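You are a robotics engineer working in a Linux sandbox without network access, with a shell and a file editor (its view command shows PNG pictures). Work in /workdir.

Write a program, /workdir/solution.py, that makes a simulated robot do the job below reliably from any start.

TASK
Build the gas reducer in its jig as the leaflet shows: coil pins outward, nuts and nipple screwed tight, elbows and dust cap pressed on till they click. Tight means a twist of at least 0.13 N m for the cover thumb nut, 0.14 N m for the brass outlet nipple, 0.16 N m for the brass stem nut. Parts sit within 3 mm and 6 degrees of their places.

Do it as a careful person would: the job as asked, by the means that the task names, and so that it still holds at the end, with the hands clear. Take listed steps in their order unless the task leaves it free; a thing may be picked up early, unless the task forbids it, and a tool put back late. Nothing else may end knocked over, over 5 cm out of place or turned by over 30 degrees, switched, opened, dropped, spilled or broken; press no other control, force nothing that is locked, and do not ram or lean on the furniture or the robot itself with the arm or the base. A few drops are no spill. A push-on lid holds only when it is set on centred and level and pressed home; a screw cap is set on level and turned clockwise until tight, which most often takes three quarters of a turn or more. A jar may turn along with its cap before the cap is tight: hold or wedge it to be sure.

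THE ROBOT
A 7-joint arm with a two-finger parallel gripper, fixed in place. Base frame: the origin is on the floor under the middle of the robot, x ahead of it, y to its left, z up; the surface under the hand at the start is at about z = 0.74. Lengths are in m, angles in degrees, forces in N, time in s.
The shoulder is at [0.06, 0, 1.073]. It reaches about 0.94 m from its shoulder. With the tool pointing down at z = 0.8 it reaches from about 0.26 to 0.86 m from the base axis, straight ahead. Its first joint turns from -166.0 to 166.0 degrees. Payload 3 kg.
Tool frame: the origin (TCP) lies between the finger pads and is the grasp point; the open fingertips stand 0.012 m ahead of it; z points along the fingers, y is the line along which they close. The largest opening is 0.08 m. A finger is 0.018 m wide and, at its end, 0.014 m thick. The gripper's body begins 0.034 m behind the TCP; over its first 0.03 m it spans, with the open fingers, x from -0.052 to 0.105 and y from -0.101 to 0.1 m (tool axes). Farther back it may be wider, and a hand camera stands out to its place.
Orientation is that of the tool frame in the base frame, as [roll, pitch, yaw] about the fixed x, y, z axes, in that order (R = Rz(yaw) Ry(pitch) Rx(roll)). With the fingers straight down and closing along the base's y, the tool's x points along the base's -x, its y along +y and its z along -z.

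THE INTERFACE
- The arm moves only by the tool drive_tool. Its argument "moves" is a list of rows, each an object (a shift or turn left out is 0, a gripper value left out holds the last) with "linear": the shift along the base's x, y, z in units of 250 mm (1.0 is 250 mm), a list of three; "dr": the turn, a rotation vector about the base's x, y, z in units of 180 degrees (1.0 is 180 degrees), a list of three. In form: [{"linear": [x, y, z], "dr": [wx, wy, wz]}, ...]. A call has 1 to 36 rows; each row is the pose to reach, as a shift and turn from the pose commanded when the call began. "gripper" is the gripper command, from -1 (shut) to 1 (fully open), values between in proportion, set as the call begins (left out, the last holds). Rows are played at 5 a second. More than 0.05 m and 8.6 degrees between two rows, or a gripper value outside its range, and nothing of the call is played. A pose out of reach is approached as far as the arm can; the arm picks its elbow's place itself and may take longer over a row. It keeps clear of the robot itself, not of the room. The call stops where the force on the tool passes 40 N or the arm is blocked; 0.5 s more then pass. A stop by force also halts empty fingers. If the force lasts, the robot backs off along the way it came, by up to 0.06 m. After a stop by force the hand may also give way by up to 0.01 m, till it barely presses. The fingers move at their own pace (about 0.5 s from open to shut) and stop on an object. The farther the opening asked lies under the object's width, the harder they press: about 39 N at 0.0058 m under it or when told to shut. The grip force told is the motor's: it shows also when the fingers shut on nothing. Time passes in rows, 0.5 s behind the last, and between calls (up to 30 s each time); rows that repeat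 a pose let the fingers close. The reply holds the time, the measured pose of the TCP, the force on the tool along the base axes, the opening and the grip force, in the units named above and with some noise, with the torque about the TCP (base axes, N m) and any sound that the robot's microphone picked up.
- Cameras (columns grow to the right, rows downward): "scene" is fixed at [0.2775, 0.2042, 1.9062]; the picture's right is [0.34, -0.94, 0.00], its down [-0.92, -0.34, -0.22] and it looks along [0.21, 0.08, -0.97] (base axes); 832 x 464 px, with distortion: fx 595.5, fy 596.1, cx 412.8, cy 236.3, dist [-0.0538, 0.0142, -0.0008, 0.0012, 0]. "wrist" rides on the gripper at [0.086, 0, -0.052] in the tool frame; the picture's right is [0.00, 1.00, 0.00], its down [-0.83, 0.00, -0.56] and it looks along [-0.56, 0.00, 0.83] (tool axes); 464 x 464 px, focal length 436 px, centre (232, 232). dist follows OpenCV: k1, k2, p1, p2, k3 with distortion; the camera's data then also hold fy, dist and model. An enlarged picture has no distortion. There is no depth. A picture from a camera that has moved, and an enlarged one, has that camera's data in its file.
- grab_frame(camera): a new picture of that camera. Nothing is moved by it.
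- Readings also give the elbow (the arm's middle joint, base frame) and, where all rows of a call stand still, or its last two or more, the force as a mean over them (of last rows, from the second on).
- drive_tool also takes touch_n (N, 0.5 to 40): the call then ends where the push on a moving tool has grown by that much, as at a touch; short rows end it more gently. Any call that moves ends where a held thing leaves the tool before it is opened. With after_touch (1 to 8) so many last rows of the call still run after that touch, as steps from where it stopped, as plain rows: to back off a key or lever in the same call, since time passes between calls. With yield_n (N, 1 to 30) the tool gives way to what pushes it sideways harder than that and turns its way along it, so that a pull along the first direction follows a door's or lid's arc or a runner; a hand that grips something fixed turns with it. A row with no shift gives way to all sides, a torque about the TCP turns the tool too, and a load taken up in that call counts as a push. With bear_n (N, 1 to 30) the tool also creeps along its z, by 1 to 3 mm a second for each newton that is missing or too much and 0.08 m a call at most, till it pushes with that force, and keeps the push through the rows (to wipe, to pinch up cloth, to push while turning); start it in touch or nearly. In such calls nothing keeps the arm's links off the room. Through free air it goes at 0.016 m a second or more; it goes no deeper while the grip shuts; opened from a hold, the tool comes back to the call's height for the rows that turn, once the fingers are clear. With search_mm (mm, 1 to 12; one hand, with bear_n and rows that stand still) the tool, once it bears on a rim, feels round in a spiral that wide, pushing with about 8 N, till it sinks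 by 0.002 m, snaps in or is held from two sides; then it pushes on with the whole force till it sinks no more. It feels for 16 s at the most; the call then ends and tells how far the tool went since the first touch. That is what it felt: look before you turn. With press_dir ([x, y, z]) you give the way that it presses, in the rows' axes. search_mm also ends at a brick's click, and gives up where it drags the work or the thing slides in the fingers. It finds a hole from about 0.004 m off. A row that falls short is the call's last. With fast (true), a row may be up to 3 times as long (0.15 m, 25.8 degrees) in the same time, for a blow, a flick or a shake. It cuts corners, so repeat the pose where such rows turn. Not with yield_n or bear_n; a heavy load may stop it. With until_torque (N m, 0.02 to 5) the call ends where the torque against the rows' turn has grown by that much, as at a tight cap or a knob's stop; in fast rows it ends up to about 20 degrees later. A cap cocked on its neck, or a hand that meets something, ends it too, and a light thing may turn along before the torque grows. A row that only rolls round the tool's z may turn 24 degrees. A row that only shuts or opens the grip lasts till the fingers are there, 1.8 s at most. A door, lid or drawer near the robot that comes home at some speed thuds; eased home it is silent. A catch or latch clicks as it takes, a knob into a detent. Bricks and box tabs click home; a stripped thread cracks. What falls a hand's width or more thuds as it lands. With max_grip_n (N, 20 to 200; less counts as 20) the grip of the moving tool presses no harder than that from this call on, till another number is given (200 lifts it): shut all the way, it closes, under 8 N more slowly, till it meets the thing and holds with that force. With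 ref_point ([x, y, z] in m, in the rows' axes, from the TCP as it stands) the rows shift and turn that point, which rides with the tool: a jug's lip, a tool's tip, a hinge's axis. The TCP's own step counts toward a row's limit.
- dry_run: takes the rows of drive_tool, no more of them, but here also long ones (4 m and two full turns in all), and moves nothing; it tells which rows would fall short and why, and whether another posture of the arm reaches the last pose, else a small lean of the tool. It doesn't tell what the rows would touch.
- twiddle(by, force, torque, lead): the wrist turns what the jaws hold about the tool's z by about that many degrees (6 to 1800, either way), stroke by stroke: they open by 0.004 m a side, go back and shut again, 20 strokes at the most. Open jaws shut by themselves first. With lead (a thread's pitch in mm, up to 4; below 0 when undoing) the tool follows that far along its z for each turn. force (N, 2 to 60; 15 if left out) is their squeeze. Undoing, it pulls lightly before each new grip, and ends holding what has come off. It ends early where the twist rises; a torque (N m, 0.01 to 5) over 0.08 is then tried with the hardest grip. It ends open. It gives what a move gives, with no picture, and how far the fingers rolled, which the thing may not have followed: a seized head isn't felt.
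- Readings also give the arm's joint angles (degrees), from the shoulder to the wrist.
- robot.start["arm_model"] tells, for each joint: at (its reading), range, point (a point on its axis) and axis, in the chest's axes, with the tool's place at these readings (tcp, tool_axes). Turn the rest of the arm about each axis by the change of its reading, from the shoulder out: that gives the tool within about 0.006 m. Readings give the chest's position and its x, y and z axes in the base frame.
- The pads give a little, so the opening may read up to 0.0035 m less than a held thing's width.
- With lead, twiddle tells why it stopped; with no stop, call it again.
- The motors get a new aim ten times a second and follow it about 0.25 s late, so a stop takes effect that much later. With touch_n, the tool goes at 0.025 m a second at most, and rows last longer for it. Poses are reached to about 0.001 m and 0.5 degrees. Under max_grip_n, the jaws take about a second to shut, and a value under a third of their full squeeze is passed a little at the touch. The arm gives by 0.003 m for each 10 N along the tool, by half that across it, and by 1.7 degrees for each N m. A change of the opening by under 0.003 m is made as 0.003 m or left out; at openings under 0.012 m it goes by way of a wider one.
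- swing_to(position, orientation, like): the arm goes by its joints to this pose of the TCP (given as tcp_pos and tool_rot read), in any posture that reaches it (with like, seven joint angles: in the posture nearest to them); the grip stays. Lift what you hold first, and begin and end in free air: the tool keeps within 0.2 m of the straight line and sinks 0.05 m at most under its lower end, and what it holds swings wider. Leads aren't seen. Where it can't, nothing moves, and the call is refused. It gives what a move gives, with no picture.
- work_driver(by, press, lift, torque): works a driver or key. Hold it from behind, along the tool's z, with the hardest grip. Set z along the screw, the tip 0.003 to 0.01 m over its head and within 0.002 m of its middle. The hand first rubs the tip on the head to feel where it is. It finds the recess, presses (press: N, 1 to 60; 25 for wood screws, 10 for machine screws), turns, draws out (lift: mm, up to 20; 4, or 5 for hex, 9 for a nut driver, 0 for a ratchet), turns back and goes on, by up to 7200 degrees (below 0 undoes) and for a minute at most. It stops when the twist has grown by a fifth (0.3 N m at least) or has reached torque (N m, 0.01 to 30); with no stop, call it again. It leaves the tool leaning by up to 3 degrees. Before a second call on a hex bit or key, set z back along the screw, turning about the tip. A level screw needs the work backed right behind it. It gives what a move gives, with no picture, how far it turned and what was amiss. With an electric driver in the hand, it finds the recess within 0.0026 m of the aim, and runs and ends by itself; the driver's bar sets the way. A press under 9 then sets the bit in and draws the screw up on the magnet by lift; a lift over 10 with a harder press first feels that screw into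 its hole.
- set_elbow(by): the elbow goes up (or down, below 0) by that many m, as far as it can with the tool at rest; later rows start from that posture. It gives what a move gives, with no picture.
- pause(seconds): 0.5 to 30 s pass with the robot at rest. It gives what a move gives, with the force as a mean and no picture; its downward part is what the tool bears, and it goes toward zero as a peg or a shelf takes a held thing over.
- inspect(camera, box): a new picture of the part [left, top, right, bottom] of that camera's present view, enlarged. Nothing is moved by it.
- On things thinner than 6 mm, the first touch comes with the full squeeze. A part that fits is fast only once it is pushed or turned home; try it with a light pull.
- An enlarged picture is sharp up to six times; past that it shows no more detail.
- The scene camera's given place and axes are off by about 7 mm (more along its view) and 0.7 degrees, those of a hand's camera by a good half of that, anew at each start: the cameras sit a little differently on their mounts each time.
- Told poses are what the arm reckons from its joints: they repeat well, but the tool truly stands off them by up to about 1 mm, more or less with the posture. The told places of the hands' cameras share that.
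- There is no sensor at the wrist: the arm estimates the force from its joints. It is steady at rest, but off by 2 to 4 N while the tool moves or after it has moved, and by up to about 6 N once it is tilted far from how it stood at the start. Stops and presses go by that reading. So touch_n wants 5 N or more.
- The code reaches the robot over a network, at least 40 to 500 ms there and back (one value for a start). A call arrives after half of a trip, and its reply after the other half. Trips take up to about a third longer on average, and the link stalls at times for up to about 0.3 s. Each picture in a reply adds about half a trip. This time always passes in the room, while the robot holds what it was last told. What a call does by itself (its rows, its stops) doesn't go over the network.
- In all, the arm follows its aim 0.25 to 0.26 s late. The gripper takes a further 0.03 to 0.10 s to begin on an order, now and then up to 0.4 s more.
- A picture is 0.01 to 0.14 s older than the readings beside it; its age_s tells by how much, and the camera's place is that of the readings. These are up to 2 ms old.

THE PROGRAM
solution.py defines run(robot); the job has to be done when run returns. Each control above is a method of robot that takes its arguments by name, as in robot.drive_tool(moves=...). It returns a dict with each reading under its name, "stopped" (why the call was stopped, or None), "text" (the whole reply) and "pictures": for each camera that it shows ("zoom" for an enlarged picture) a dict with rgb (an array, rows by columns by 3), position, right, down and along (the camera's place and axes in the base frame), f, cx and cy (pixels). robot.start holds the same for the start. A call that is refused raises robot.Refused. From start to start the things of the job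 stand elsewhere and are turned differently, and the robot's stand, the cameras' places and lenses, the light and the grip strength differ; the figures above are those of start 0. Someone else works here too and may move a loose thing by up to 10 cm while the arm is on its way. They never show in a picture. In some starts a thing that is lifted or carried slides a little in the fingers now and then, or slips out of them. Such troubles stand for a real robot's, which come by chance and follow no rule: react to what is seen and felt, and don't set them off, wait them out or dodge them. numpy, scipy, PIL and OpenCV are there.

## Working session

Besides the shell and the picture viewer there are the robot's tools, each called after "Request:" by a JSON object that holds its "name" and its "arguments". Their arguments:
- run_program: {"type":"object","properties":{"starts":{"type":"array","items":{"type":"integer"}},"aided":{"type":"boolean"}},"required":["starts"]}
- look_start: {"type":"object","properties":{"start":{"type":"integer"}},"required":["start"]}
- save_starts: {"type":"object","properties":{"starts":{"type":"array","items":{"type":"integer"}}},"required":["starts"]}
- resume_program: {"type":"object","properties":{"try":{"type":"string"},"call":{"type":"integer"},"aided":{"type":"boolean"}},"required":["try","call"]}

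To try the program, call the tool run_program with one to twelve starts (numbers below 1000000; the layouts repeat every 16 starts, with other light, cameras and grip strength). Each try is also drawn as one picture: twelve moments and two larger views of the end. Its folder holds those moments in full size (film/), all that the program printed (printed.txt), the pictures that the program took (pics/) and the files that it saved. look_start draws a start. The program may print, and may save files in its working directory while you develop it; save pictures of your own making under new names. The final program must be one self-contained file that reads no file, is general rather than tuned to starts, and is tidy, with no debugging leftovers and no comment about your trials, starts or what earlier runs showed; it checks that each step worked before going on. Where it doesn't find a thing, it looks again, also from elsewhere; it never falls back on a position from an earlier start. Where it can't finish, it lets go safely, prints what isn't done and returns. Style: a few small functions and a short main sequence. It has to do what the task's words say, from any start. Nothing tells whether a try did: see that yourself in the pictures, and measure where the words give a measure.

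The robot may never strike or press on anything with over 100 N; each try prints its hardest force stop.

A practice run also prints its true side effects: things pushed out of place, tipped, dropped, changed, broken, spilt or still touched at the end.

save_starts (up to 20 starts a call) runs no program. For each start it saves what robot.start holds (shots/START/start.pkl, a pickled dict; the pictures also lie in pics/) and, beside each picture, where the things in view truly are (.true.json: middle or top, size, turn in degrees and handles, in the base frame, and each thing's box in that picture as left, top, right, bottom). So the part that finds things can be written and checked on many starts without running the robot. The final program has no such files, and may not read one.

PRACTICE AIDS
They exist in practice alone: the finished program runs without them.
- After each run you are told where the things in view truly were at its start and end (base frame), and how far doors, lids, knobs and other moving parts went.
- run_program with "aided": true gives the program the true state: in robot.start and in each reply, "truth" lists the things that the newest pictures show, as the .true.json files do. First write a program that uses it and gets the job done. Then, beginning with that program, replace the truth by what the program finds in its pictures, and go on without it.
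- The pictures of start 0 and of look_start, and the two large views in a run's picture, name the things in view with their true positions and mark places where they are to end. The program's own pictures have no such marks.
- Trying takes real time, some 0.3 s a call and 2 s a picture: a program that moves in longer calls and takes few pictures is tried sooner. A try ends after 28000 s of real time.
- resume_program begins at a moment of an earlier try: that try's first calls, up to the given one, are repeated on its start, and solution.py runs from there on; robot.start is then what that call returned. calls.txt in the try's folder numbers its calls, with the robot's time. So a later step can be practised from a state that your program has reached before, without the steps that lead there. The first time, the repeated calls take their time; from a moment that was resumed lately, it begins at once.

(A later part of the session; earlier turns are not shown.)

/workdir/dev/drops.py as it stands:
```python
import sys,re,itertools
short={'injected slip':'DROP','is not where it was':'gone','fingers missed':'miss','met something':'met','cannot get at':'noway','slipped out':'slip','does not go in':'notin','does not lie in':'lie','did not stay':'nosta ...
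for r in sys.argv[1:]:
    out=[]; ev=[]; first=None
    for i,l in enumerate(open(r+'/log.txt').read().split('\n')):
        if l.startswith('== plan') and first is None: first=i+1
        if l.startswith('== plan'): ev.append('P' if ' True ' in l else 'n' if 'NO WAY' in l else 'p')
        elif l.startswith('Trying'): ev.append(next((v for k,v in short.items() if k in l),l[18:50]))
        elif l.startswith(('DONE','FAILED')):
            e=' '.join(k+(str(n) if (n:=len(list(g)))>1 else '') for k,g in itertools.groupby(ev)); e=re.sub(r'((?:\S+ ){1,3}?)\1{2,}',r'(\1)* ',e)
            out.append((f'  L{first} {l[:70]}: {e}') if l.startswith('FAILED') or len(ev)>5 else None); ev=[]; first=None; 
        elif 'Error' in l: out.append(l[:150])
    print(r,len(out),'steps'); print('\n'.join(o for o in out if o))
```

Request:
{"name": "run_program", "arguments": {"starts": [64,65,66,67,68,69,70,71,74,77]}}

```text
start 64: the program ran to its end; ended at 2229 s after 636 calls; force stops 1, the hardest at 40 N; side effects: none; picture: runs/024_start64/film.png
truly, at the start (base frame, m): brass valve seat middle [0.69, -0.011, 0.749], turned 5.0 degrees; narrow lever spring middle [0.505, 0.212, 0.749], turned 70.0 degrees; rocker lever middle [0.606, 0.08, 0.746], turned 161.0 degrees; lugged cover gasket middle [0.221, 0.484, 0.753], turned -35.0 degrees; main diaphragm middle [0.341, 0.606, 0.748], turned -48.0 degrees; wide cover spring middle [0.541, 0.25, 0.75], turned 120.0 degrees; domed cover middle [0.163, 0.707, 0.754], turned -62.0 degrees; copper outlet washer middle [0.637, 0.267, 0.77], turned -44.0 degrees; gauze inlet strainer middle [0.653, 0.421, 0.746], turned 135.0 degrees; blue reducer coil middle [0.455, 0.168, 0.76], turned -83.0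 degrees; steel coil washer middle [0.675, 0.23, 0.77], turned -44.0 degrees; cover thumb nut middle [0.39, 0.231, 0.748], turned 50.0 degrees; cover thumb nut middle [0.76, -0.052, 0.748], turned -18.0 degrees; cover thumb nut middle [0.707, 0.059, 0.748], turned 162.0 degrees; cover thumb nut middle [0.553, 0.161, 0.748], turned 99.0 degrees; water elbow middle [0.868, 0.289, 0.75], turned -54.0 degrees
truly, at the end (base frame, m): brass valve seat middle [0.69, -0.011, 0.749], turned 5.0 degrees; narrow lever spring middle [0.505, 0.212, 0.749], turned 70.0 degrees; rocker lever middle [0.497, 0.459, 0.795], turned -31.0 degrees; lugged cover gasket middle [0.497, 0.46, 0.806], turned -33.0 degrees; main diaphragm middle [0.619, 0.087, 0.748], turned -135.0 degrees; wide cover spring middle [0.541, 0.25, 0.75], turned 120.0 degrees; domed cover middle [0.163, 0.707, 0.754], turned -62.0 degrees; copper outlet washer middle [0.637, 0.267, 0.77], turned -44.0 degrees; gauze inlet strainer middle [0.653, 0.421, 0.746], turned 135.0 degrees; blue reducer coil middle [0.455, 0.168, 0.76], turned -83.0 degrees; steel coil washer middle [0.675, 0.23, 0.77], turned -44.0 degrees; cover thumb nut middle [0.39, 0.231, 0.748], turned 50.0 degrees; cover thumb nut middle [0.76, -0.052, 0.748], turned -18.0 degrees; cover thumb nut middle [0.707, 0.059, 0.748], turned 162.0 degrees; cover thumb nut middle [0.553, 0.161, 0.748], turned 99.0 degrees; water elbow middle [0.868, 0.289, 0.75], turned -54.0 degrees

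start 65: the program ran to its end; ended at 1396 s after 550 calls; force stops 1, the hardest at 40 N; side effects: none; picture: runs/024_start65/film.png
truly, at the start (base frame, m): brass valve seat middle [0.714, -0.132, 0.749], turned -19.0 degrees; narrow lever spring middle [0.783, -0.095, 0.749], turned -62.0 degrees; rocker lever middle [0.485, -0.01, 0.746], turned -53.0 degrees; lugged cover gasket middle [0.222, 0.358, 0.753], turned -48.0 degrees; main diaphragm middle [0.357, 0.557, 0.748], turned 143.0 degrees; wide cover spring middle [0.351, 0.165, 0.75], turned 93.0 degrees; domed cover middle [0.085, 0.521, 0.754], turned 25.0 degrees; copper outlet washer middle [0.631, 0.136, 0.77], turned -45.0 degrees; gauze inlet strainer middle [0.6, 0.367, 0.755], turned 103.0 degrees; blue reducer coil middle [0.275, 0.217, 0.76], turned 69.0 degrees; steel coil washer middle [0.668, 0.098, 0.77], turned -45.0 degrees; cover thumb nut middle [0.717, -0.039, 0.748], turned 12.0 degrees; cover thumb nut middle [0.544, -0.069, 0.748], turned 35.0 degrees; cover thumb nut middle [0.434, 0.057, 0.748], turned 62.0 degrees; cover thumb nut middle [0.466, 0.084, 0.748], turned -166.0 degrees; water elbow middle [0.566, 0.111, 0.75], turned 125.0 degrees
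truly, at the end (base frame, m): lugged cover gasket middle [0.496, 0.283, 0.797], turned -45.0 degrees; main diaphragm middle [0.496, 0.283, 0.805], turned 135.0 degrees; wide cover spring middle [0.351, 0.165, 0.75], turned 93.0 degrees; domed cover middle [0.085, 0.521, 0.754], turned 25.0 degrees; copper outlet washer middle [0.426, 0.213, 0.788], turned -50.0 degrees; gauze inlet strainer middle [0.6, 0.367, 0.755], turned 103.0 degrees; blue reducer coil middle [0.42, 0.36, 0.806], turned -136.0 degrees; steel coil washer middle [0.424, 0.355, 0.826], turned 153.0 degrees; cover thumb nut middle [0.717, -0.039, 0.748], turned 12.0 degrees; cover thumb nut middle [0.544, -0.069, 0.748], turned 36.0 degrees; cover thumb nut middle [0.434, 0.057, 0.748], turned 62.0 degrees; cover thumb nut middle [0.466, 0.084, 0.748], turned -166.0 degrees; water elbow middle [0.566, 0.111, 0.75], turned 125.0 degrees; water elbow middle [0.894, 0.104, 0.75], turned -166.0 degrees; brass outlet nipple middle [0.695, 0.256, 0.749], turned 117.0 degrees; inlet dust cap middle [0.809, 0.143, 0.752], turned 159.0 degrees

start 66: the program ran to its end; ended at 1574 s after 588 calls; force stops 0; side effects: none; picture: runs/024_start66/film.png
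truly, at the start (base frame, m): brass valve seat middle [0.359, 0.154, 0.749], turned -170.0 degrees; narrow lever spring middle [0.437, 0.114, 0.749], turned -119.0 degrees; rocker lever middle [0.545, 0.031, 0.746], turned -58.0 degrees; lugged cover gasket middle [0.197, 0.54, 0.753], turned -55.0 degrees; main diaphragm middle [0.314, 0.674, 0.748], turned -45.0 degrees; wide cover spring middle [0.644, 0.038, 0.75], turned -3.0 degrees; domed cover middle [0.129, 0.746, 0.754], turned -147.0 degrees; copper outlet washer middle [0.532, 0.245, 0.77], turned -36.0 degrees; gauze inlet strainer middle [0.669, 0.074, 0.755], turned 63.0 degrees; blue reducer coil middle [0.274, 0.289, 0.76], turned 82.0 degrees; steel coil washer middle [0.574, 0.214, 0.77], turned -36.0 degrees; cover thumb nut middle [0.601, 0.096, 0.748], turned -137.0 degrees; cover thumb nut middle [0.622, -0.01, 0.748], turned 82.0 degrees; cover thumb nut middle [0.729, 0.133, 0.748], turned 38.0 degrees; cover thumb nut middle [0.424, 0.188, 0.748], turned -40.0 degrees; water elbow middle [0.809, 0.209, 0.75], turned 36.0 degrees
truly, at the end (base frame, m): brass valve seat middle [0.359, 0.154, 0.749], turned -170.0 degrees; narrow lever spring middle [0.437, 0.114, 0.749], turned -119.0 degrees; rocker lever middle [0.423, 0.427, 0.782], turned -45.0 degrees; lugged cover gasket middle [0.197, 0.54, 0.753], turned -55.0 degrees; main diaphragm middle [0.314, 0.674, 0.748], turned -45.0 degrees; wide cover spring middle [0.644, 0.038, 0.75], turned -3.0 degrees; domed cover middle [0.129, 0.746, 0.754], turned -147.0 degrees; copper outlet washer middle [0.532, 0.245, 0.77], turned -36.0 degrees; gauze inlet strainer middle [0.669, 0.074, 0.755], turned 63.0 degrees; blue reducer coil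 middle [0.274, 0.289, 0.76], turned 82.0 degrees; steel coil washer middle [0.574, 0.214, 0.77], turned -36.0 degrees; cover thumb nut middle [0.601, 0.096, 0.748], turned -137.0 degrees; cover thumb nut middle [0.622, -0.01, 0.748], turned 82.0 degrees; cover thumb nut middle [0.729, 0.133, 0.748], turned 38.0 degrees; cover thumb nut middle [0.424, 0.188, 0.748], turned -40.0 degrees; water elbow middle [0.809, 0.209, 0.75], turned 36.0 degrees

start 67: the program ran to its end; ended at 2682 s after 1024 calls; force stops 2, the hardest at 40 N; side effects: none; picture: runs/024_start67/film.png
truly, at the start (base frame, m): brass valve seat middle [0.776, 0.214, 0.749], turned 148.0 degrees; narrow lever spring middle [0.553, 0.013, 0.749], turned -18.0 degrees; rocker lever middle [0.459, 0.165, 0.746], turned 17.0 degrees; lugged cover gasket middle [0.13, 0.49, 0.753], turned -40.0 degrees; main diaphragm middle [0.241, 0.631, 0.748], turned 46.0 degrees; wide cover spring middle [0.69, 0.099, 0.75], turned 52.0 degrees; domed cover middle [0.074, 0.703, 0.754], turned 30.0 degrees; copper outlet washer middle [0.56, 0.277, 0.77], turned -45.0 degrees; gauze inlet strainer middle [0.434, 0.077, 0.755], turned 18.0 degrees; blue reducer coil middle [0.573, 0.449, 0.76], turned 32.0 degrees; steel coil washer middle [0.597, 0.24, 0.77], turned -45.0 degrees; cover thumb nut middle [0.681, 0.037, 0.748], turned -60.0 degrees; cover thumb nut middle [0.18, 0.374, 0.748], turned 123.0 degrees; cover thumb nut middle [0.53, 0.076, 0.748], turned -81.0 degrees; cover thumb nut middle [0.345, 0.201, 0.748], turned -160.0 degrees; water elbow middle [0.501, 0.524, 0.75], turned 110.0 degrees
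truly, at the end (base frame, m): brass valve seat middle [0.401, 0.447, 0.773], turned 145.0 degrees; narrow lever spring middle [0.446, 0.403, 0.773], turned -93.0 degrees; rocker lever middle [0.724, -0.073, 0.746], turned -124.0 degrees; lugged cover gasket middle [0.13, 0.49, 0.753], turned -40.0 degrees; main diaphragm middle [0.241, 0.631, 0.748], turned 46.0 degrees; wide cover spring middle [0.69, 0.099, 0.75], turned 52.0 degrees; domed cover middle [0.074, 0.703, 0.754], turned 30.0 degrees; copper outlet washer middle [0.355, 0.355, 0.787], turned -81.0 degrees; gauze inlet strainer middle [0.434, 0.077, 0.755], turned 18.0 degrees; blue reducer coil middle [0.348, 0.501, 0.806], turned 46.0 degrees; cover thumb nut middle [0.681, 0.037, 0.748], turned -60.0 degrees; cover thumb nut middle [0.18, 0.374, 0.748], turned 123.0 degrees; cover thumb nut middle [0.53, 0.076, 0.748], turned -81.0 degrees; cover thumb nut middle [0.345, 0.201, 0.748], turned -160.0 degrees; water elbow middle [0.585, 0.148, 0.75], turned 73.0 degrees; inlet dust cap middle [0.638, 0.112, 0.752], turned -3.0 degrees

start 68: the program ran to its end; ended at 1675 s after 654 calls; force stops 0; side effects: none; picture: runs/024_start68/film.png
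truly, at the start (base frame, m): brass valve seat middle [0.605, 0.474, 0.747], turned -42.0 degrees; narrow lever spring middle [0.828, 0.072, 0.749], turned -78.0 degrees; rocker lever middle [0.786, -0.071, 0.746], turned 32.0 degrees; lugged cover gasket middle [0.226, 0.47, 0.753], turned -39.0 degrees; main diaphragm middle [0.389, 0.634, 0.748], turned -18.0 degrees; wide cover spring middle [0.887, 0.235, 0.75], turned -123.0 degrees; domed cover middle [0.205, 0.751, 0.754], turned 108.0 degrees; copper outlet washer middle [0.666, 0.242, 0.77], turned -45.0 degrees; gauze inlet strainer middle [0.687, 0.137, 0.755], turned 124.0 degrees; blue reducer coil middle [0.738, 0.367, 0.76], turned -45.0 degrees; steel coil washer middle [0.703, 0.205, 0.77], turned -45.0 degrees; cover thumb nut middle [0.729, -0.134, 0.748], turned 37.0 degrees; cover thumb nut middle [0.74, 0.062, 0.748], turned -133.0 degrees; cover thumb nut middle [0.537, 0.169, 0.748], turned 14.0 degrees; cover thumb nut middle [0.723, -0.045, 0.748], turned -94.0 degrees; water elbow middle [0.678, 0.008, 0.75], turned 100.0 degrees
truly, at the end (base frame, m): brass valve seat middle [0.605, 0.474, 0.747], turned -42.0 degrees; narrow lever spring middle [0.828, 0.072, 0.749], turned -78.0 degrees; rocker lever middle [0.743, 0.1, 0.755], turned 47.0 degrees; lugged cover gasket middle [0.53, 0.389, 0.797], turned -45.0 degrees; main diaphragm middle [0.53, 0.388, 0.805], turned -45.0 degrees; domed cover middle [0.531, 0.389, 0.813], turned 135.0 degrees; copper outlet washer middle [0.461, 0.319, 0.788], turned -78.0 degrees; gauze inlet strainer middle [0.687, 0.137, 0.755], turned 124.0 degrees; blue reducer coil middle [0.832, 0.353, 0.76], turned -133.0 degrees; steel coil washer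 middle [0.703, 0.205, 0.77], turned -45.0 degrees; cover thumb nut middle [0.729, -0.134, 0.748], turned 37.0 degrees; cover thumb nut middle [0.741, 0.062, 0.748], turned -133.0 degrees; cover thumb nut middle [0.537, 0.169, 0.748], turned 14.0 degrees; cover thumb nut middle [0.723, -0.045, 0.748], turned -94.0 degrees; water elbow middle [0.678, 0.008, 0.75], turned 100.0 degrees; water elbow middle [0.6, 0.07, 0.75], turned 56.0 degrees

start 69: the program ran to its end; ended at 1397 s after 601 calls; force stops 0; side effects: none; picture: runs/024_start69/film.png
truly, at the start (base frame, m): brass valve seat middle [0.797, 0.267, 0.749], turned 103.0 degrees; narrow lever spring middle [0.555, 0.5, 0.749], turned 112.0 degrees; rocker lever middle [0.441, 0.138, 0.746], turned 23.0 degrees; lugged cover gasket middle [0.186, 0.432, 0.753], turned -46.0 degrees; main diaphragm middle [0.344, 0.604, 0.748], turned -49.0 degrees; wide cover spring middle [0.722, 0.356, 0.75], turned 1.0 degrees; domed cover middle [0.16, 0.675, 0.754], turned 111.0 degrees; copper outlet washer middle [0.595, 0.242, 0.77], turned -45.0 degrees; gauze inlet strainer middle [0.711, 0.045, 0.755], turned -65.0 degrees; blue reducer coil middle [0.563, 0.04, 0.76], turned 67.0 degrees; steel coil washer middle [0.633, 0.205, 0.77], turned -45.0 degrees; cover thumb nut middle [0.617, 0.072, 0.748], turned -30.0 degrees; cover thumb nut middle [0.583, 0.134, 0.748], turned 170.0 degrees; cover thumb nut middle [0.326, 0.253, 0.748], turned 111.0 degrees; cover thumb nut middle [0.881, 0.193, 0.748], turned -165.0 degrees; water elbow middle [0.738, 0.257, 0.75], turned -38.0 degrees
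truly, at the end (base frame, m): brass valve seat middle [0.797, 0.267, 0.749], turned 103.0 degrees; rocker lever middle [0.441, 0.138, 0.746], turned 23.0 degrees; lugged cover gasket middle [0.186, 0.432, 0.753], turned -46.0 degrees; main diaphragm middle [0.344, 0.604, 0.748], turned -49.0 degrees; wide cover spring middle [0.722, 0.356, 0.75], turned 1.0 degrees; domed cover middle [0.16, 0.675, 0.754], turned 111.0 degrees; copper outlet washer middle [0.437, 0.311, 0.771], turned 24.0 degrees; gauze inlet strainer middle [0.711, 0.045, 0.755], turned -65.0 degrees; blue reducer coil middle [0.384, 0.465, 0.806], turned -135.0 degrees; steel coil washer middle [0.387, 0.462, 0.826], turned -97.0 degrees; cover thumb nut middle [0.617, 0.072, 0.748], turned -30.0 degrees; cover thumb nut middle [0.583, 0.134, 0.748], turned 170.0 degrees; cover thumb nut middle [0.881, 0.193, 0.748], turned -165.0 degrees; water elbow middle [0.738, 0.257, 0.75], turned -38.0 degrees; water elbow middle [0.663, 0.396, 0.75], turned -25.0 degrees; inlet dust cap middle [0.473, 0.055, 0.752], turned 104.0 degrees

start 70: the program ran to its end; ended at 1459 s after 561 calls; force stops 1, the hardest at 40 N; side effects: none; picture: runs/024_start70/film.png
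truly, at the start (base frame, m): brass valve seat middle [0.723, 0.033, 0.749], turned 48.0 degrees; narrow lever spring middle [0.305, 0.374, 0.749], turned 159.0 degrees; rocker lever middle [0.427, 0.185, 0.746], turned -38.0 degrees; lugged cover gasket middle [0.197, 0.53, 0.753], turned -25.0 degrees; main diaphragm middle [0.382, 0.633, 0.748], turned -62.0 degrees; wide cover spring middle [0.343, 0.335, 0.75], turned 35.0 degrees; domed cover middle [0.233, 0.777, 0.754], turned 44.0 degrees; copper outlet washer middle [0.631, 0.277, 0.77], turned -45.0 degrees; gauze inlet strainer middle [0.774, 0.054, 0.755], turned -10.0 degrees; blue reducer coil middle [0.649, 0.464, 0.76], turned -152.0 degrees; steel coil washer middle [0.668, 0.24, 0.77], turned -45.0 degrees; cover thumb nut middle [0.322, 0.296, 0.748], turned 100.0 degrees; cover thumb nut middle [0.505, 0.198, 0.748], turned 3.0 degrees; cover thumb nut middle [0.541, 0.221, 0.748], turned -165.0 degrees; cover thumb nut middle [0.4, 0.261, 0.748], turned 126.0 degrees; water elbow middle [0.581, 0.141, 0.75], turned 91.0 degrees
truly, at the end (base frame, m): brass valve seat middle [0.723, 0.033, 0.749], turned 48.0 degrees; narrow lever spring middle [0.305, 0.374, 0.749], turned 159.0 degrees; lugged cover gasket middle [0.495, 0.425, 0.797], turned -45.0 degrees; main diaphragm middle [0.495, 0.424, 0.805], turned -45.0 degrees; domed cover middle [0.496, 0.425, 0.813], turned 45.0 degrees; copper outlet washer middle [0.425, 0.355, 0.788], turned 22.0 degrees; gauze inlet strainer middle [0.774, 0.054, 0.755], turned -10.0 degrees; blue reducer coil middle [0.079, 0.644, 0.758], turned -107.0 degrees; steel coil washer middle [0.668, 0.24, 0.77], turned -45.0 degrees; cover thumb nut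 middle [0.322, 0.296, 0.748], turned 100.0 degrees; cover thumb nut middle [0.505, 0.198, 0.748], turned 3.0 degrees; cover thumb nut middle [0.541, 0.221, 0.748], turned -165.0 degrees; cover thumb nut middle [0.4, 0.261, 0.748], turned 126.0 degrees; water elbow middle [0.581, 0.141, 0.75], turned 91.0 degrees; water elbow middle [0.864, 0.083, 0.75], turned 55.0 degrees; brass outlet nipple middle [0.746, 0.344, 0.749], turned -96.0 degrees

start 71: the program ran to its end; ended at 1221 s after 551 calls; force stops 2, the hardest at 40 N; side effects: none; picture: runs/024_start71/film.png
truly, at the start (base frame, m): brass valve seat middle [0.442, -0.384, 0.749], turned 114.0 degrees; narrow lever spring middle [0.563, -0.344, 0.749], turned 103.0 degrees; rocker lever middle [0.727, 0.054, 0.746], turned 81.0 degrees; lugged cover gasket middle [0.474, 0.221, 0.753], turned -94.0 degrees; main diaphragm middle [0.675, 0.242, 0.748], turned -114.0 degrees; wide cover spring middle [0.451, -0.336, 0.75], turned 25.0 degrees; domed cover middle [0.583, 0.427, 0.754], turned 92.0 degrees; copper outlet washer middle [0.635, -0.188, 0.77], turned -92.0 degrees; gauze inlet strainer middle [0.362, -0.215, 0.755], turned -92.0 degrees; blue reducer coil middle [0.443, -0.267, 0.76], turned -131.0 degrees; steel coil washer middle [0.634, -0.241, 0.77], turned -92.0 degrees; cover thumb nut middle [0.505, -0.343, 0.748], turned -130.0 degrees; cover thumb nut middle [0.4, 0.005, 0.748], turned -106.0 degrees; cover thumb nut middle [0.375, -0.063, 0.748], turned -33.0 degrees; cover thumb nut middle [0.596, -0.451, 0.748], turned 35.0 degrees; water elbow middle [0.713, -0.061, 0.75], turned -21.0 degrees
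truly, at the end (base frame, m): lugged cover gasket middle [0.6, 0.0, 0.797], turned 0.0 degrees; main diaphragm middle [0.6, 0.0, 0.805], turned -90.0 degrees; domed cover middle [0.6, 0.0, 0.813], turned 90.0 degrees; copper outlet washer middle [0.502, 0.0, 0.787], turned -68.0 degrees; gauze inlet strainer middle [0.362, -0.215, 0.755], turned -92.0 degrees; cover thumb nut middle [0.4, 0.005, 0.748], turned -106.0 degrees; cover thumb nut middle [0.375, -0.063, 0.748], turned -33.0 degrees; brass stem nut middle [0.495, 0.394, 0.748], turned 141.0 degrees; gasket rest middle [0.474, 0.221, 0.746], turned -96.0 degrees; bare reducer casting middle [0.577, 0.007, 0.79], turned -90.0 degrees

start 74: the program ran to its end; ended at 1322 s after 543 calls; force stops 0; side effects: none; picture: runs/024_start74/film.png
truly, at the start (base frame, m): brass valve seat middle [0.747, 0.151, 0.749], turned 24.0 degrees; narrow lever spring middle [0.716, 0.36, 0.749], turned 119.0 degrees; rocker lever middle [0.492, 0.3, 0.746], turned 141.0 degrees; lugged cover gasket middle [0.158, 0.568, 0.753], turned -39.0 degrees; main diaphragm middle [0.276, 0.725, 0.748], turned -48.0 degrees; wide cover spring middle [0.334, 0.346, 0.75], turned 41.0 degrees; domed cover middle [0.152, 0.823, 0.754], turned 47.0 degrees; copper outlet washer middle [0.558, 0.321, 0.77], turned -42.0 degrees; gauze inlet strainer middle [0.56, 0.199, 0.755], turned -41.0 degrees; blue reducer coil middle [0.277, 0.326, 0.76], turned -156.0 degrees; steel coil washer middle [0.598, 0.286, 0.77], turned -42.0 degrees; cover thumb nut middle [0.539, 0.105, 0.748], turned 20.0 degrees; cover thumb nut middle [0.571, 0.497, 0.748], turned -86.0 degrees; cover thumb nut middle [0.618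, 0.446, 0.748], turned 120.0 degrees; cover thumb nut middle [0.507, 0.205, 0.748], turned 17.0 degrees; water elbow middle [0.796, 0.25, 0.75], turned 146.0 degrees
truly, at the end (base frame, m): brass valve seat middle [0.747, 0.151, 0.749], turned 24.0 degrees; narrow lever spring middle [0.716, 0.36, 0.749], turned 119.0 degrees; lugged cover gasket middle [0.423, 0.497, 0.797], turned -134.0 degrees; main diaphragm middle [0.423, 0.497, 0.805], turned -44.0 degrees; domed cover middle [0.424, 0.497, 0.813], turned 46.0 degrees; copper outlet washer middle [0.355, 0.426, 0.787], turned -146.0 degrees; gauze inlet strainer middle [0.56, 0.199, 0.755], turned -41.0 degrees; blue reducer coil middle [0.277, 0.326, 0.76], turned -156.0 degrees; steel coil washer middle [0.598, 0.286, 0.77], turned -42.0 degrees; cover thumb nut middle [0.539, 0.105, 0.748], turned 20.0 degrees; cover thumb nut middle [0.571, 0.497, 0.748], turned -86.0 degrees; cover thumb nut middle [0.618, 0.446, 0.748], turned 120.0 degrees; cover thumb nut middle [0.507, 0.205, 0.748], turned 17.0 degrees; water elbow middle [0.796, 0.25, 0.75], turned 146.0 degrees; water elbow middle [0.389, 0.263, 0.75], turned -158.0 degrees; brass outlet nipple middle [0.621, 0.206, 0.749], turned -47.0 degrees

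start 77: the program ran to its end; ended at 1342 s after 475 calls; force stops 0; side effects: none; picture: runs/024_start77/film.png
truly, at the start (base frame, m): brass valve seat middle [0.61, 0.446, 0.749], turned -134.0 degrees; narrow lever spring middle [0.666, -0.013, 0.749], turned -82.0 degrees; rocker lever middle [0.307, 0.316, 0.746], turned -41.0 degrees; lugged cover gasket middle [0.226, 0.503, 0.753], turned -49.0 degrees; main diaphragm middle [0.371, 0.622, 0.748], turned -58.0 degrees; wide cover spring middle [0.619, 0.0, 0.75], turned 8.0 degrees; domed cover middle [0.162, 0.696, 0.754], turned 25.0 degrees; copper outlet washer middle [0.631, 0.277, 0.77], turned -45.0 degrees; gauze inlet strainer middle [0.654, 0.177, 0.755], turned 92.0 degrees; blue reducer coil middle [0.421, 0.231, 0.76], turned 109.0 degrees; steel coil washer middle [0.668, 0.24, 0.77], turned -45.0 degrees; cover thumb nut middle [0.678, 0.143, 0.748], turned 22.0 degrees; cover thumb nut middle [0.59, 0.321, 0.748], turned -152.0 degrees; cover thumb nut middle [0.566, 0.265, 0.748], turned 143.0 degrees; cover thumb nut middle [0.739, 0.002, 0.748], turned -124.0 degrees; water elbow middle [0.603, 0.071, 0.75], turned -89.0 degrees
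truly, at the end (base frame, m): brass valve seat middle [0.61, 0.446, 0.749], turned -134.0 degrees; narrow lever spring middle [0.666, -0.013, 0.749], turned -82.0 degrees; rocker lever middle [0.307, 0.316, 0.746], turned -41.0 degrees; lugged cover gasket middle [0.226, 0.503, 0.753], turned -49.0 degrees; main diaphragm middle [0.371, 0.622, 0.748], turned -58.0 degrees; wide cover spring middle [0.619, 0.0, 0.75], turned 8.0 degrees; domed cover middle [0.162, 0.696, 0.754], turned 25.0 degrees; copper outlet washer middle [0.457, 0.354, 0.771], turned 20.0 degrees; gauze inlet strainer middle [0.654, 0.177, 0.755], turned 92.0 degrees; blue reducer coil middle [0.421, 0.231, 0.76], turned 109.0 degrees; steel coil washer middle [0.668, 0.24, 0.77], turned -45.0 degrees; cover thumb nut middle [0.678, 0.143, 0.748], turned 22.0 degrees; cover thumb nut middle [0.59, 0.321, 0.748], turned -152.0 degrees; cover thumb nut middle [0.566, 0.265, 0.748], turned 143.0 degrees; cover thumb nut middle [0.739, 0.002, 0.748], turned -124.0 degrees; water elbow middle [0.603, 0.071, 0.75], turned -89.0 degrees
```

```bash
cd /workdir; sort -k2 -n /tmp/mem.log | tail -1; tail -qn1 runs/024_start*/log.txt; python dev/drops.py runs/024_start* 2>&1 | cut -c1-230 | head -120
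```

```text
06:16:45 3602 382 oom_kill 1
END real 5249 cpu 766 robot 2229.0 MB 379
END real 2933 cpu 548 robot 1395.6 MB 447
END real 3210 cpu 648 robot 1574.1 MB 416
END real 4121 cpu 805 robot 2681.6 MB 397
END real 3223 cpu 672 robot 1674.9 MB 430
END real 3238 cpu 721 robot 1396.6 MB 460
END real 2582 cpu 410 robot 1459.1 MB 412
END real 2613 cpu 464 robot 1221.3 MB 414
END real 2920 cpu 557 robot 1321.9 MB 391
END real 2896 cpu 630 robot 1342.2 MB 450
runs/024_start64 3 steps
  L25 DONE lever 447.8: P DROP P2 notin P
  L100 FAILED diaphragm the diaphragm cannot be fitted: P DROP n miss n2 P notin met (P notin )* P notin
runs/024_start65 8 steps
  L193 DONE gasket 1298.4: P DROP P slip P miss P
runs/024_start66 1 steps
  L26 FAILED lever the lever cannot be fitted: P DROP P3 notin n miss2 n P lie P slip n P lie n P e the lever does not sit as it s P e the lever does not sit as it s
runs/024_start67 6 steps
  L43 DONE coil 859.1: P DROP n met p met p notin p P
  L224 FAILED lever the lever cannot be fitted: P DROP n7 P miss n P miss n2
runs/024_start68 7 steps
  L25 FAILED lever no lever is to be found: P DROP
  L143 DONE copper washer 1099.2: P DROP n noway n P
  L194 FAILED coil no coil is to be found: P DROP n gone
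runs/024_start69 3 steps
  L26 FAILED copper washer the copper washer cannot be fitted: P DROP n noway n noway2 (n noway )* n noway
runs/024_start70 7 steps
  L185 FAILED coil the coil cannot be fitted: P DROP n p gone p gone2 p gone p met (p gone )* p met p gone p gone p gone
runs/024_start71 10 steps
  L103 DONE narrow spring 573.3: P DROP n gone p P
runs/024_start74 6 steps
  L25 DONE lever 621.0: P DROP P n P3 e the lever does not sit as it s P
runs/024_start77 1 steps
  L25 FAILED copper washer the copper washer cannot be fitted: P DROP n noway n noway2 (n noway )* n noway
```

```bash
cd /workdir && sed -n '100,135p' runs/024_start64/log.txt | grep -v "changes \[\]" | grep -v "rec m.*None" | cut -c1-210; echo ...; grep -n -E "force on the tool passed" runs/024_start64/log.txt | cut -c1-200
```

```text
== plan diaphragm True t 510.1 # 202 at [341. 604. 747.] tilt 0 tool [88. -0. -0.] -> [494. 424. 796.] [91.  0.  0.] w 13 e 0.9 cpu 0.2
   m55 look d [0.6 1.  0. ] match 0.66
    #206 drive {'touch_n': 8} t 522.1 [341.6 605.  755.5] F [-1.1, 0.8, 2.4] gap 20.0 0.1 j [ 71  48  -6  97   8  36 -27] 
    #207 drive {'gripper': -1.0} t 523.5 [341.7 604.8 755.4] F [-1.5, 1.6, 1.7] gap 11.6 42.6 j [ 71  48  -6  97   8  36 -27] 
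DROP diaphragm at [412. 538. 876.] in jig [-138.   24.  137.]
Trying again, since injected slip.
   m61 changes [(463, 338), (246, 463), (247, 212)]
   m62 tumbled [393. 505. 849.] -> [405. 435. 916.] tilt 62 match 0.69 cpu 12.3
   m63 tumbled [512. 540. 849.] -> [0. 0. 8.] tilt 0 match 0.00 cpu 13.0
   m64 tumbled [477. 424. 791.] -> [425. 494. 862.] tilt 62 match 0.51 cpu 22.4
   m65 tumbled [415. 541. 739.] -> [401. 521. 801.] tilt 59 match 0.43 cpu 23.8
   m66 tumbled [405. 435. 904.] -> [441. 480. 930.] tilt 73 match 0.29 cpu 24.8
   m67 second look [407. 435. 918.] tilt 62 match 0.22
   m68 tumbled [425. 494. 850.] -> [402. 520. 801.] tilt 59 match 0.39 cpu 27.6
   m69 second look [402. 520. 803.] tilt 59 match 0.34
   m70 d [-0.21  0.11 -0.  ] [-0.   -0.    0.03] match 0.33
== plan diaphragm False t 701.4 # 240 at [402. 520. 803.] tilt 59 NO WAY
== rough [57. -0. 35.] w 19 e 8.0 cpu 5
   m71 look d [-3.5 -5.8 -0. ] match 0.23
    #245 drive {'touch_n': 8} t 719.0 [394.9 511.7 869. ] F [-1.4, 0.3, 2.8] gap 24.6 0.1 j [ 52  30  -4 109  46  56 -38] 
    #246 drive {'gripper': -1.0} t 720.4 [394.8 511.7 869. ] F [-1.3, 0.3, 2.8] gap 0.0 33.7 j [ 52  30  -4 109  46  56 -38] 
Trying again, since the fingers missed the diaphragm.
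    #249 set_e {'by': 0.2} t 723.8 [395.2 511.6 896.1] F [-1.4, 1.7, 1.0] gap 20.0 0.0 j [ 52  27  -4 109  45  58 -36] out of reach, approached as far as the arm can: row 1
   m79 changes [(463, 343), (243, 463), (462, 93)]
...
152:    #288 drive {} t 957.7 [411.5 495.5 860. ] F [6.4, 5.4, -1.0] gap 11.8 43.0 j [ 67  29 -13 111  12  45   1] stopped in row 3: the force on the tool passed its limit at 40 N (the readings are fr
```

```bash
cd /workdir && sed -n '26,75p' runs/024_start66/log.txt | grep -v "changes \[\]" | grep -v "rec m.*None" | cut -c1-190
```

```text
== plan lever True t 184.0 # 85 at [545.  32. 746.] tilt 0 tool [122.   0.   0.] -> [425. 424. 782.] [135.   0.  -0.] w 11.2 e 1.6 cpu 0.2
   m24 look d [ 0.2 -0.4  0. ] match 0.43
    #89 drive {'touch_n': 8} t 195.2 [552.2  21.3 753.1] F [1.1, -0.8, -1.2] gap 18.2 0.0 j [   2   29    0  136   -1   15 -118] 
    #90 drive {'gripper': -1.0} t 196.4 [552.1  21.3 753.1] F [1.4, -0.6, -1.4] gap 11.2 42.3 j [   2   29    0  136   -1   15 -118] 
DROP lever at [552.  20. 801.] in jig [ 374. -197.   61.]
Trying again, since injected slip.
 rec m25 [548.  32.] 42 ('lever', 0.52, 'tilt', 0) 1.7
   m26 d [-0.1  -0.05 -0.  ] [ 0.   -0.    0.03] match 0.45
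== plan lever True t 214.6 # 102 at [548.  31. 746.] tilt 0 tool [126.  -0.   0.] -> [425. 424. 782.] [135.   0.  -0.] w 11.2 e 1.6 cpu 0.2
   m27 look d [-0.5  0.6  0. ] match 0.38
    #106 drive {'touch_n': 8} t 225.5 [554.9  22.2 753.8] F [0.6, -1.1, -1.2] gap 17.7 0.0 j [  -7   30    7  135  -13   16 -114] 
    #107 drive {'gripper': -1.0} t 227.1 [554.8  22.2 753.7] F [0.2, -1.5, -0.7] gap 10.9 42.0 j [  -7   30    7  135  -13   16 -114] 
   m28 hand d [ 0.1 -1.   0.2] [ 0.6 -0.2 -0.2] drift [-0.5  0.1 -0.6] matches [0.3  0.42 0.49 0.37]
    #111 drive {'touch_n': 8} t 236.1 [432.9 415.4 795.6] F [-0.8, -0.9, 2.0] gap 10.9 42.2 j [ 28  31  18 124 -20  29 -73] 
  lowered True off [-0.6  0.3 -0.5] z 41.5
   m29 d [-0.04  0.3  -0.  ] [ 0.   -0.   -0.02] match 0.46
   m30 check d [0.8 0.2 1.5] [ 0.4 -9.   0.3] drift [-0.2  0.1 -0.1] matches [0.47 0.41 0.48 0.47]
   m31 check d [-0.  -0.6  3.2] [-3.4 -4.2  2.8] drift [-0.2  0.3 -0.2] matches [0.44 0.23 0.43 0.42]
   m32 check d [-2.7 -0.9  5.6] [-6.2  7.5  0.4] drift [ 0.1  0.  -0.1] matches [0.46 0.33 0.36 0.4 ]
== plan lever True t 258.4 # 122 at [428. 424. 782.] tilt 10 tool [135.  -0.   3.] -> [425. 424. 782.] [135.   9.  -0.] w 11.2 e 1.5 cpu 0.2
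   m33 look d [-6.2  1.5  0. ] match 0.35
    #127 drive {'touch_n': 8} t 270.1 [430.9 416.9 781.7] F [-1.0, -0.9, 0.7] gap 18.2 0.1 j [ 29  33  18 121 -20  32 -74] 
    #128 drive {'gripper': -1.0} t 271.3 [430.8 418.  782.1] F [-1.4, 0.9, -0.1] gap 11.2 41.6 j [ 29  33  18 121 -20  32 -74] 
   m34 hand d [ 6.2 -0.5 -5.4] [ 2.6 -0.3 -0.2] drift [-0.5  0.5 -0.7] matches [0.41 0.4  0.58 0.69]
    #132 drive {'touch_n': 8} t 278.2 [430.3 417.6 785.2] F [1.6, -3.3, 2.1] gap 11.2 41.9 j [ 36  32  13 120 -30  35 -62] stopped in row 9: TOUCH
  lowered True off [ 0.6 -1.   2.3] z 44.3
   m35 d [ 0.01 -0.4   0.  ] [-0.   -0.    0.01] match 0.45
   m36 check d [-0.5  0.4  2. ] [-0.7 -9.   0.2] drift [-0.4 -0.2 -0.2] matches [0.48 0.32 0.5  0.45]
   m37 check d [-0.4  0.   3.4] [-3.7 -3.4  3.4] drift [-0.4  0.3 -0.2] matches [0.43 0.24 0.44 0.41]
   m38 check d [-2.2 -0.4  5.5] [-6.2  7.5  0.7] drift [-0.2  0.2 -0.2] matches [0.47 0.32 0.44 0.37]
== plan lever True t 301.3 # 143 at [427. 424. 782.] tilt 10 tool [135.   0.   3.] -> [425. 424. 782.] [135.   9.  -0.] w 11.2 e 1.5 cpu 0.2
   m39 look d [-6.   1.7  0. ] match 0.34
    #148 drive {'touch_n': 8} t 313.4 [429.2 417.9 781.2] F [0.6, -1.7, 0.3] gap 17.7 0.0 j [ 29  33  18 121 -19  32 -73] 
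    #149 drive {'gripper': -1.0} t 314.6 [429.2 417.9 781.6] F [1.1, -1.5, 0.7] gap 11.2 41.6 j [ 29  33  18 121 -19  32 -73] 
   m40 hand d [ 6.1 -0.8 -7.9] [ 1.9 -6.2 -0.1] drift [-0.5  0.  -0.7] matches [0.38 0.36 0.71 0.73]
    #153 drive {'touch_n': 8} t 321.6 [430.1 417.6 786.3] F [-1.5, -1.3, -0.6] gap 11.2 42.0 j [ 40  32  10 120 -36  37 -55] stopped in row 10: TOUCH
    #154 drive {'bear_n': 8, 'search_mm': 3, 'press_dir': [0, 0, -1]} t 338.8 [430.3 416.8 785.4] F [5.4, 9.1, 4.0] gap 11.2 42.5 j [ 38  32  11 121 -36  34 -57] the tool went since the firs
  lowered False off [ 0.6 -1.6  5.2] z 47.2
   m41 hand d [-0.3 -0.7 -0.5] [-0.3 -0.5  0.1] drift [-0.2  0.9 -0.5] matches [0.49 0.61 0.66 0.66]
    #158 drive {'touch_n': 8} t 343.8 [429.6 416.7 786.6] F [0.2, 0.0, 0.6] gap 11.2 42.0 j [ 40  32  11 120 -37  37 -55] stopped in row 5: TOUCH
    #159 drive {'bear_n': 8, 'search_mm': 3, 'press_dir': [0, 0, -1]} t 361.0 [430.5 418.  785.3] F [-1.2, -5.9, 12.9] gap 11.2 42.0 j [ 39  32  12 120 -36  36 -55] the tool went since the f
  lowered False off [1.2 0.6 5.4] z 47.4
   m42 hand d [ 0.2 -0.1  0.5] [-0.2 -0.5  0.1] drift [-0.3  0.7 -0.7] matches [0.48 0.6  0.65 0.56]
    #163 drive {'touch_n': 8} t 366.0 [429.9 417.6 785.8] F [-0.1, -2.5, 0.2] gap 11.2 41.8 j [ 40  32  11 120 -38  37 -54] stopped in row 5: TOUCH
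    #164 drive {'bear_n': 8, 'search_mm': 3, 'press_dir': [0, 0, -1]} t 383.2 [429.4 418.1 785. ] F [-0.3, -7.7, 7.5] gap 11.2 42.4 j [ 38  32  12 120 -37  36 -53] the tool went since the fi
  lowered False off [0.5 0.6 4.7] z 46.7
Trying again, since the lever does not go in.
    #166 set_e {'by': 0.2} t 385.3 [427.8 419.7 795.3] F [0.0, -1.1, -0.7] gap 11.2 42.1 j [ 38  31  13 120 -36  37 -54] out of reach, approached as far as the arm can: row 1
    #167 drive {} t 389.1 [177.7 582.1 859.3] F [0.9, -1.2, 0.6] gap 0.0 32.1 j [ 59  27  20 117 -14  38   4] stopped in row 12: the held thing left the tool; the commanded pose is now the m
```

```bash
cd /workdir && sed -n '185,225p' runs/024_start70/log.txt | grep -v "changes \[\]" | grep -v "rec m.*None" | cut -c1-190 | head -34; echo; sed -n '194,240p' runs/024_start68/log.txt | grep -v "changes \[\]" | grep -v "rec m.*None" | cut -c1-190 | head -30; echo; sed -n '43,100p' runs/024_start67/log.txt | grep -v "changes \[\]" | grep -v "rec m.*None" | cut -c1-190 | head -44
```

```text
== plan coil True t 927.1 # 361 at [649. 464. 759.] tilt 0 tool [118.  -0.  -0.] -> [423. 496. 785.] [135.   0.   0.] w 36 e 1.2 cpu 0.2
   m96 look d [-0.3  0.5 -0. ] match 0.73
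    #366 drive {'touch_n': 8} t 943.5 [652.1 459.4 777. ] F [2.3, -0.9, 2.1] gap 42.5 0.2 j [ 39  59  -2  71   2  50 -81] 
    #367 drive {'gripper': -1.0} t 945.1 [652.1 459.4 777.1] F [2.0, -1.1, 4.6] gap 35.6 22.8 j [ 39  59  -2  71   2  50 -81] 
DROP coil at [628. 468. 897.] in jig [ 64. 125. 158.]
    #370 drive {'gripper': 1.0} t 951.4 [628.3 467.5 896.8] F [2.0, 0.0, 0.2] gap 79.9 0.1 j [ 49  44  -9  80 -10  55 -72] heard: thud
Trying again, since injected slip.
 rec m97 [679. 480.] 28 ('coil', 0.38, 'tilt', 90) 8.7
   m98 d [ 0.   -0.1   0.01] [-0.   -0.    0.02] match 0.45
== plan coil False t 972.7 # 377 at [678. 478. 754.] tilt 90 NO WAY
== rough [29. -9. -1.] w 39 e 2.6 cpu 7
   m99 look d [-1.5  0.6  0. ] match 0.60
    #382 drive {'touch_n': 8} t 995.7 [677.9 480.5 782.1] F [1.9, 0.3, 1.4] gap 46.1 0.0 j [ 47  62 -13  69  12  42   3] 
    #383 drive {'gripper': -1.0} t 997.3 [678.1 480.2 782.3] F [3.3, 0.5, 2.6] gap 39.6 23.7 j [ 47  62 -13  69  12  42   3] 
    #386 drive {'touch_n': 8} t 1009.7 [100.9 650.2 791.8] F [3.8, 0.3, 1.4] gap 39.6 23.9 j [  48   54   37   96    8   47 -112] 
    #389 set_e {'by': 0.2} t 1014.3 [100.6 650.2 843.5] F [3.3, -1.9, 1.4] gap 48.6 0.1 j [  58   43   25   98   24   53 -119] out of reach, approached as far as the arm can: row 1
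 rec m101 [ 79. 654.] 32 ('coil', 0.6, 'tilt', 90) 3.6
== plan coil False t 1021.2 # 395 at [ 79. 648. 754.] tilt 90 tool [-179.  -36.   -0.] -> [783. 194. 759.] [120.  54.  -0.] w 36 e 9.4 cpu 0.6
   m102 look d [ 4.4  3.  -0. ] match 0.19
Trying again, since the coil is not where it was.
 rec m104 [ 79. 654.] 32 ('coil', 0.57, 'tilt', 90) 3.6
   m105 d [-0.21  0.    0.  ] [ 0.   -0.   -0.04] match 0.48
== plan coil False t 1058.3 # 408 at [ 79. 648. 754.] tilt 90 tool [-179.  -36.   -0.] -> [783. 194. 759.] [120.  54.  -0.] w 36 e 9.4 cpu 0.6
   m106 look d [4.9 3.  0. ] match 0.18
Trying again, since the coil is not where it was.
 rec m108 [ 79. 652.] 33 ('coil', 0.59, 'tilt', 90) 3.4
   m109 d [ 0.11 -0.07  0.01] [-0.   -0.    0.02] match 0.46
== rough [180.   1.  -0.] w 36 e 1.9 cpu 9
   m110 look d [-0.2  1.4 -0. ] match 0.24
Trying again, since the coil is not where it was.
 rec m112 [ 79. 652.] 33 ('coil', 0.57, 'tilt', 90) 3.3
   m113 d [-0.15  0.18  0.01] [-0. -0. -0.] match 0.46
== plan coil False t 1131.0 # 433 at [ 79. 648. 754.] tilt 90 tool [-179.  -36.   -0.] -> [783. 194. 759.] [120.  54.  -0.] w 36 e 9.4 cpu 0.6
   m114 look d [ 4.   2.6 -0. ] match 0.18

== plan coil True t 1099.2 # 464 at [736. 367. 759.] tilt 0 tool [135.  -0.   0.] -> [457. 461. 785.] [45.  0. -0.] w 40 e 6.6 cpu 0.2
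   m115 look d [0.4 0.7 0. ] match 0.76
    #468 drive {'touch_n': 8} t 1111.2 [741.2 371.3 781.7] F [1.5, 0.9, 2.5] gap 46.7 0.0 j [  32   65   -6   58    7   57 -109] 
    #469 drive {'gripper': -1.0} t 1112.5 [741.2 371.2 781.7] F [1.1, 0.9, 2.3] gap 39.9 21.1 j [  32   65   -6   58    7   57 -108] 
DROP coil at [718. 360. 902.] in jig [154. 113. 163.]
    #472 drive {'gripper': 1.0} t 1118.2 [718.  359.6 901.9] F [-0.7, 1.2, 1.3] gap 79.9 0.1 j [ 46  43 -19  87  -9  40 -96] heard: thud
Trying again, since injected slip.
 rec m116 [826. 350.] 28 ('coil', 0.4, 'tilt', 89) 3.6
   m117 d [0.14 0.   0.  ] [-0. -0. -0.] match 0.49
== plan coil False t 1134.7 # 480 at [825. 350. 762.] tilt 89 NO WAY
== rough [-165.   32.   -0.] w 39 e 4.1 cpu 5
   m118 look d [1.7 2.7 0. ] match 0.05
Trying again, since the coil is not where it was.
   m122 changes [(130, 251), (164, 318), (103, 181)]
   m123 tumbled [739. 106. 763.] -> [-6.  0. 20.] tilt 0 match 0.00 cpu 20.4
   m124 tumbled [804. 153. 757.] -> [-6.  0. 20.] tilt 0 match 0.00 cpu 19.3
   m125 tumbled [652.  87. 849.] -> [-6.  0. 20.] tilt 0 match 0.00 cpu 20.4
   m127 tumbled [824. 350. 739.] -> [825. 357. 753.] tilt 90 match 0.58 cpu 20.6
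   m128 tumbled [825. 357. 741.] -> [827. 358. 756.] tilt 90 match 0.72 cpu 20.0
   m129 second look [827. 358. 751.] tilt 90 match 0.54
   m134 d [-0.1  -0.14  0.  ] [ 0. -0.  0.] match 0.48
   m136 changes [(132, 252), (173, 315), (105, 182)]
   m137 tumbled [740. 105. 763.] -> [-6.  0. 20.] tilt 0 match 0.00 cpu 19.7
   m138 tumbled [798. 158. 757.] -> [-6.  0. 20.] tilt 0 match 0.00 cpu 18.0
   m139 tumbled [652.  87. 849.] -> [-6.  0. 20.] tilt 0 match 0.00 cpu 17.2
   m140 changes [(214, 0), (294, 73), (178, 102)]
   m141 tumbled [481. 253. 743.] -> [-6.  0. 20.] tilt 0 match 0.00 cpu 8.2
   m142 tumbled [452. 319. 769.] -> [-6.  0. 20.] tilt 0 match 0.00 cpu 16.6
   m143 tumbled [525. 316. 807.] -> [-6.  0. 20.] tilt 0 match 0.00 cpu 17.1
   m144 tumbled [825. 349. 739.] -> [825. 356. 753.] tilt 90 match 0.58 cpu 19.2

== plan coil True t 275.0 # 115 at [574. 449. 759.] tilt 0 tool [32. -0. -0.] -> [353. 497. 785.] [-135.    0.   -0.] w 40 e 5.3 cpu 0.2
   m30 look d [-0.2  0.3  0. ] match 0.68
    #119 drive {'touch_n': 8} t 287.3 [570.5 454.3 781.8] F [-0.8, 1.4, -0.3] gap 46.9 0.0 j [ 51  47 -11  94  12  40   3] 
    #120 drive {'gripper': -1.0} t 288.8 [570.2 454.5 781.6] F [-1.4, 1.9, -0.1] gap 39.8 28.9 j [ 51  47 -11  94  12  40   3] 
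DROP coil at [571. 454. 901.] in jig [ 82. 125. 162.]
    #123 drive {'gripper': 1.0} t 294.6 [570.6 454.6 901.7] F [-0.8, 0.6, -1.3] gap 79.9 0.0 j [44 50 -8 64 15 88  4] heard: thud
Trying again, since injected slip.
 rec m31 [488. 547.] 34 ('coil', 0.23, 'tilt', 90) 10.2
   m33 d [ 0.1  -0.06  0.  ] [-0.   -0.   -0.01] match 0.44
== plan coil False t 316.1 # 131 at [491. 529. 757.] tilt 90 NO WAY
== rough [27.  1. -0.] w 56 e 2.6 cpu 7
   m34 look d [-1.2 -4.   0. ] match 0.11
    #136 drive {'touch_n': 8} t 337.0 [491.  530.9 781.3] F [-1.2, 1.0, 1.8] gap 62.2 1.6 j [58 47 -8 92  9 42 19] stopped in row 16: TOUCH
Trying again, since the fingers met something on the way to the coil.
 rec m35 [491. 542.] 33 ('coil', 0.3, 'tilt', 112) 9.7
   m38 d [-0.08 -0.11  0.  ] [ 0.   -0.    0.03] match 0.43
== plan coil False t 359.1 # 146 at [495. 527. 762.] tilt 112 tool [69. -0. -1.] -> [700. -79. 757.] [ 75. -22.   0.] w 40 e 10.4 cpu 3.0
   m39 look d [-1.3  0.7 -0. ] match 0.25
    #150 drive {'touch_n': 8} t 374.7 [486.3 524.3 782.1] F [-0.1, 0.5, 0.0] gap 47.6 0.0 j [ 52  45  -1  96  -1  38 -20] stopped in row 15: TOUCH
Trying again, since the fingers met something on the way to the coil.
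 rec m41 [491. 543.] 33 ('coil', 0.32, 'tilt', 110) 8.8
   m44 d [0.08 0.03 0.01] [ 0.   -0.   -0.01] match 0.43
== rough [67. 11. -0.] w 41 e 3.2 cpu 6
   m45 look d [0.3 2.  0. ] match 0.22
    #167 drive {'touch_n': 8} t 425.9 [487.4 524.  776.4] F [-1.5, 0.7, -1.3] gap 47.6 0.2 j [ 52  51  -1  84  -3  56 -13] 
    #168 drive {'gripper': -1.0} t 427.3 [487.2 524.2 776.6] F [-1.8, 0.9, -1.1] gap 40.1 29.0 j [ 52  51   0  84  -3  56 -13] 
    #171 drive {'touch_n': 8} t 439.0 [704.8 -75.1 780.7] F [-0.9, 0.0, -1.4] gap 40.1 28.8 j [ -15   43    7  101   12   39 -109] stopped in row 8: TOUCH
 rec m46 [705. -80.] 34 ('coil', 0.51, 'tilt', 90) 3.6
== plan coil False t 447.0 # 177 at [704. -78. 754.] tilt 90 tool [ 1. 36.  0.] -> [717. 184. 759.] [105. -54.  -0.] w 36 e 25.0 cpu 0.5
    #178 drive {'gripper': 1.0} t 456.0 [735.8 -74.5 847.3] F [-1.6, 0.2, 0.5] gap 79.9 0.1 j [ -3  78 -10  22   6 113  -7] out of reach, approached as far as the arm can: row 8 (row 8: the 
    #179 set_e {'by': 0.2} t 457.5 [735.9 -74.5 847.5] F [-1.6, 0.1, 0.5] gap 79.9 0.1 j [ -3  78 -10  22   6 113  -7] out of reach, approached as far as the arm can: row 1
    #180 drive {'gripper': 1.0} t 458.8 [735.4 -74.8 845.6] F [-1.8, -0.6, 0.1] gap 79.9 0.1 j [ -2  76 -10  26   6 111  -7] out of reach, approached as far as the arm can: row 2 (row 2: the
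   m47 look d [ 0.1  0.9 -0. ] match 0.66
    #183 drive {'touch_n': 8} t 465.2 [712.7 -77.1 762. ] F [-1.9, 0.0, -0.5] gap 42.8 0.1 j [ -1  74 -10  43   6  99  -9] 
    #184 drive {'gripper': -1.0} t 466.6 [712.8 -77.2 762.2] F [-1.5, -0.2, -1.3] gap 35.7 29.4 j [ -1  74 -10  43   6  99  -9] 
   m48 hand d [ 0.3 -0.5  0.4] [ 0.  -1.7  0. ] drift [-0.2  0.6 -0.3] matches [0.49 0.75 0.79 0.59]
    #189 drive {'touch_n': 8} t 479.0 [717.8 181.7 797. ] F [-1.6, -0.2, -1.6] gap 35.7 28.9 j [ -24   62   37   85   22   57 -120] stopped in row 4: TOUCH
    #190 drive {'bear_n': 8, 'search_mm': 3, 'press_dir': [0, 0, -1]} t 496.5 [715.2 184.8 796.5] F [0.2, -2.0, 7.8] gap 35.7 29.4 j [ -24   61   37   86   22   56 -119] the tool went since 
  lowered False off [-1.9  3.6  8.5] z 28.5
   m49 hand d [-0.5  0.1 -0.6] [ 0.3 -3.8  0.1] drift [-0.3  0.3 -0.4] matches [0.43 0.66 0.71 0.66]
    #194 drive {'touch_n': 8} t 502.5 [718.  180.2 793.1] F [-1.8, -1.1, -1.0] gap 35.7 29.3 j [ -22   60   36   85   20   55 -118] stopped in row 4: TOUCH
    #195 drive {'bear_n': 8, 'search_mm': 3, 'press_dir': [0, 0, -1]} t 520.0 [716.  181.6 792.3] F [-3.7, -1.4, 6.7] gap 35.7 29.2 j [ -23   61   37   86   20   55 -118] the tool went since
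  lowered False off [-1.1  0.1  4.5] z 24.6
   m50 hand d [-5.2 -0.   0.9] [  0.6 -12.4   0.6] drift [-0.5  0.1 -0.6] matches [0.44 0.4  0.71 0.7 ]
```

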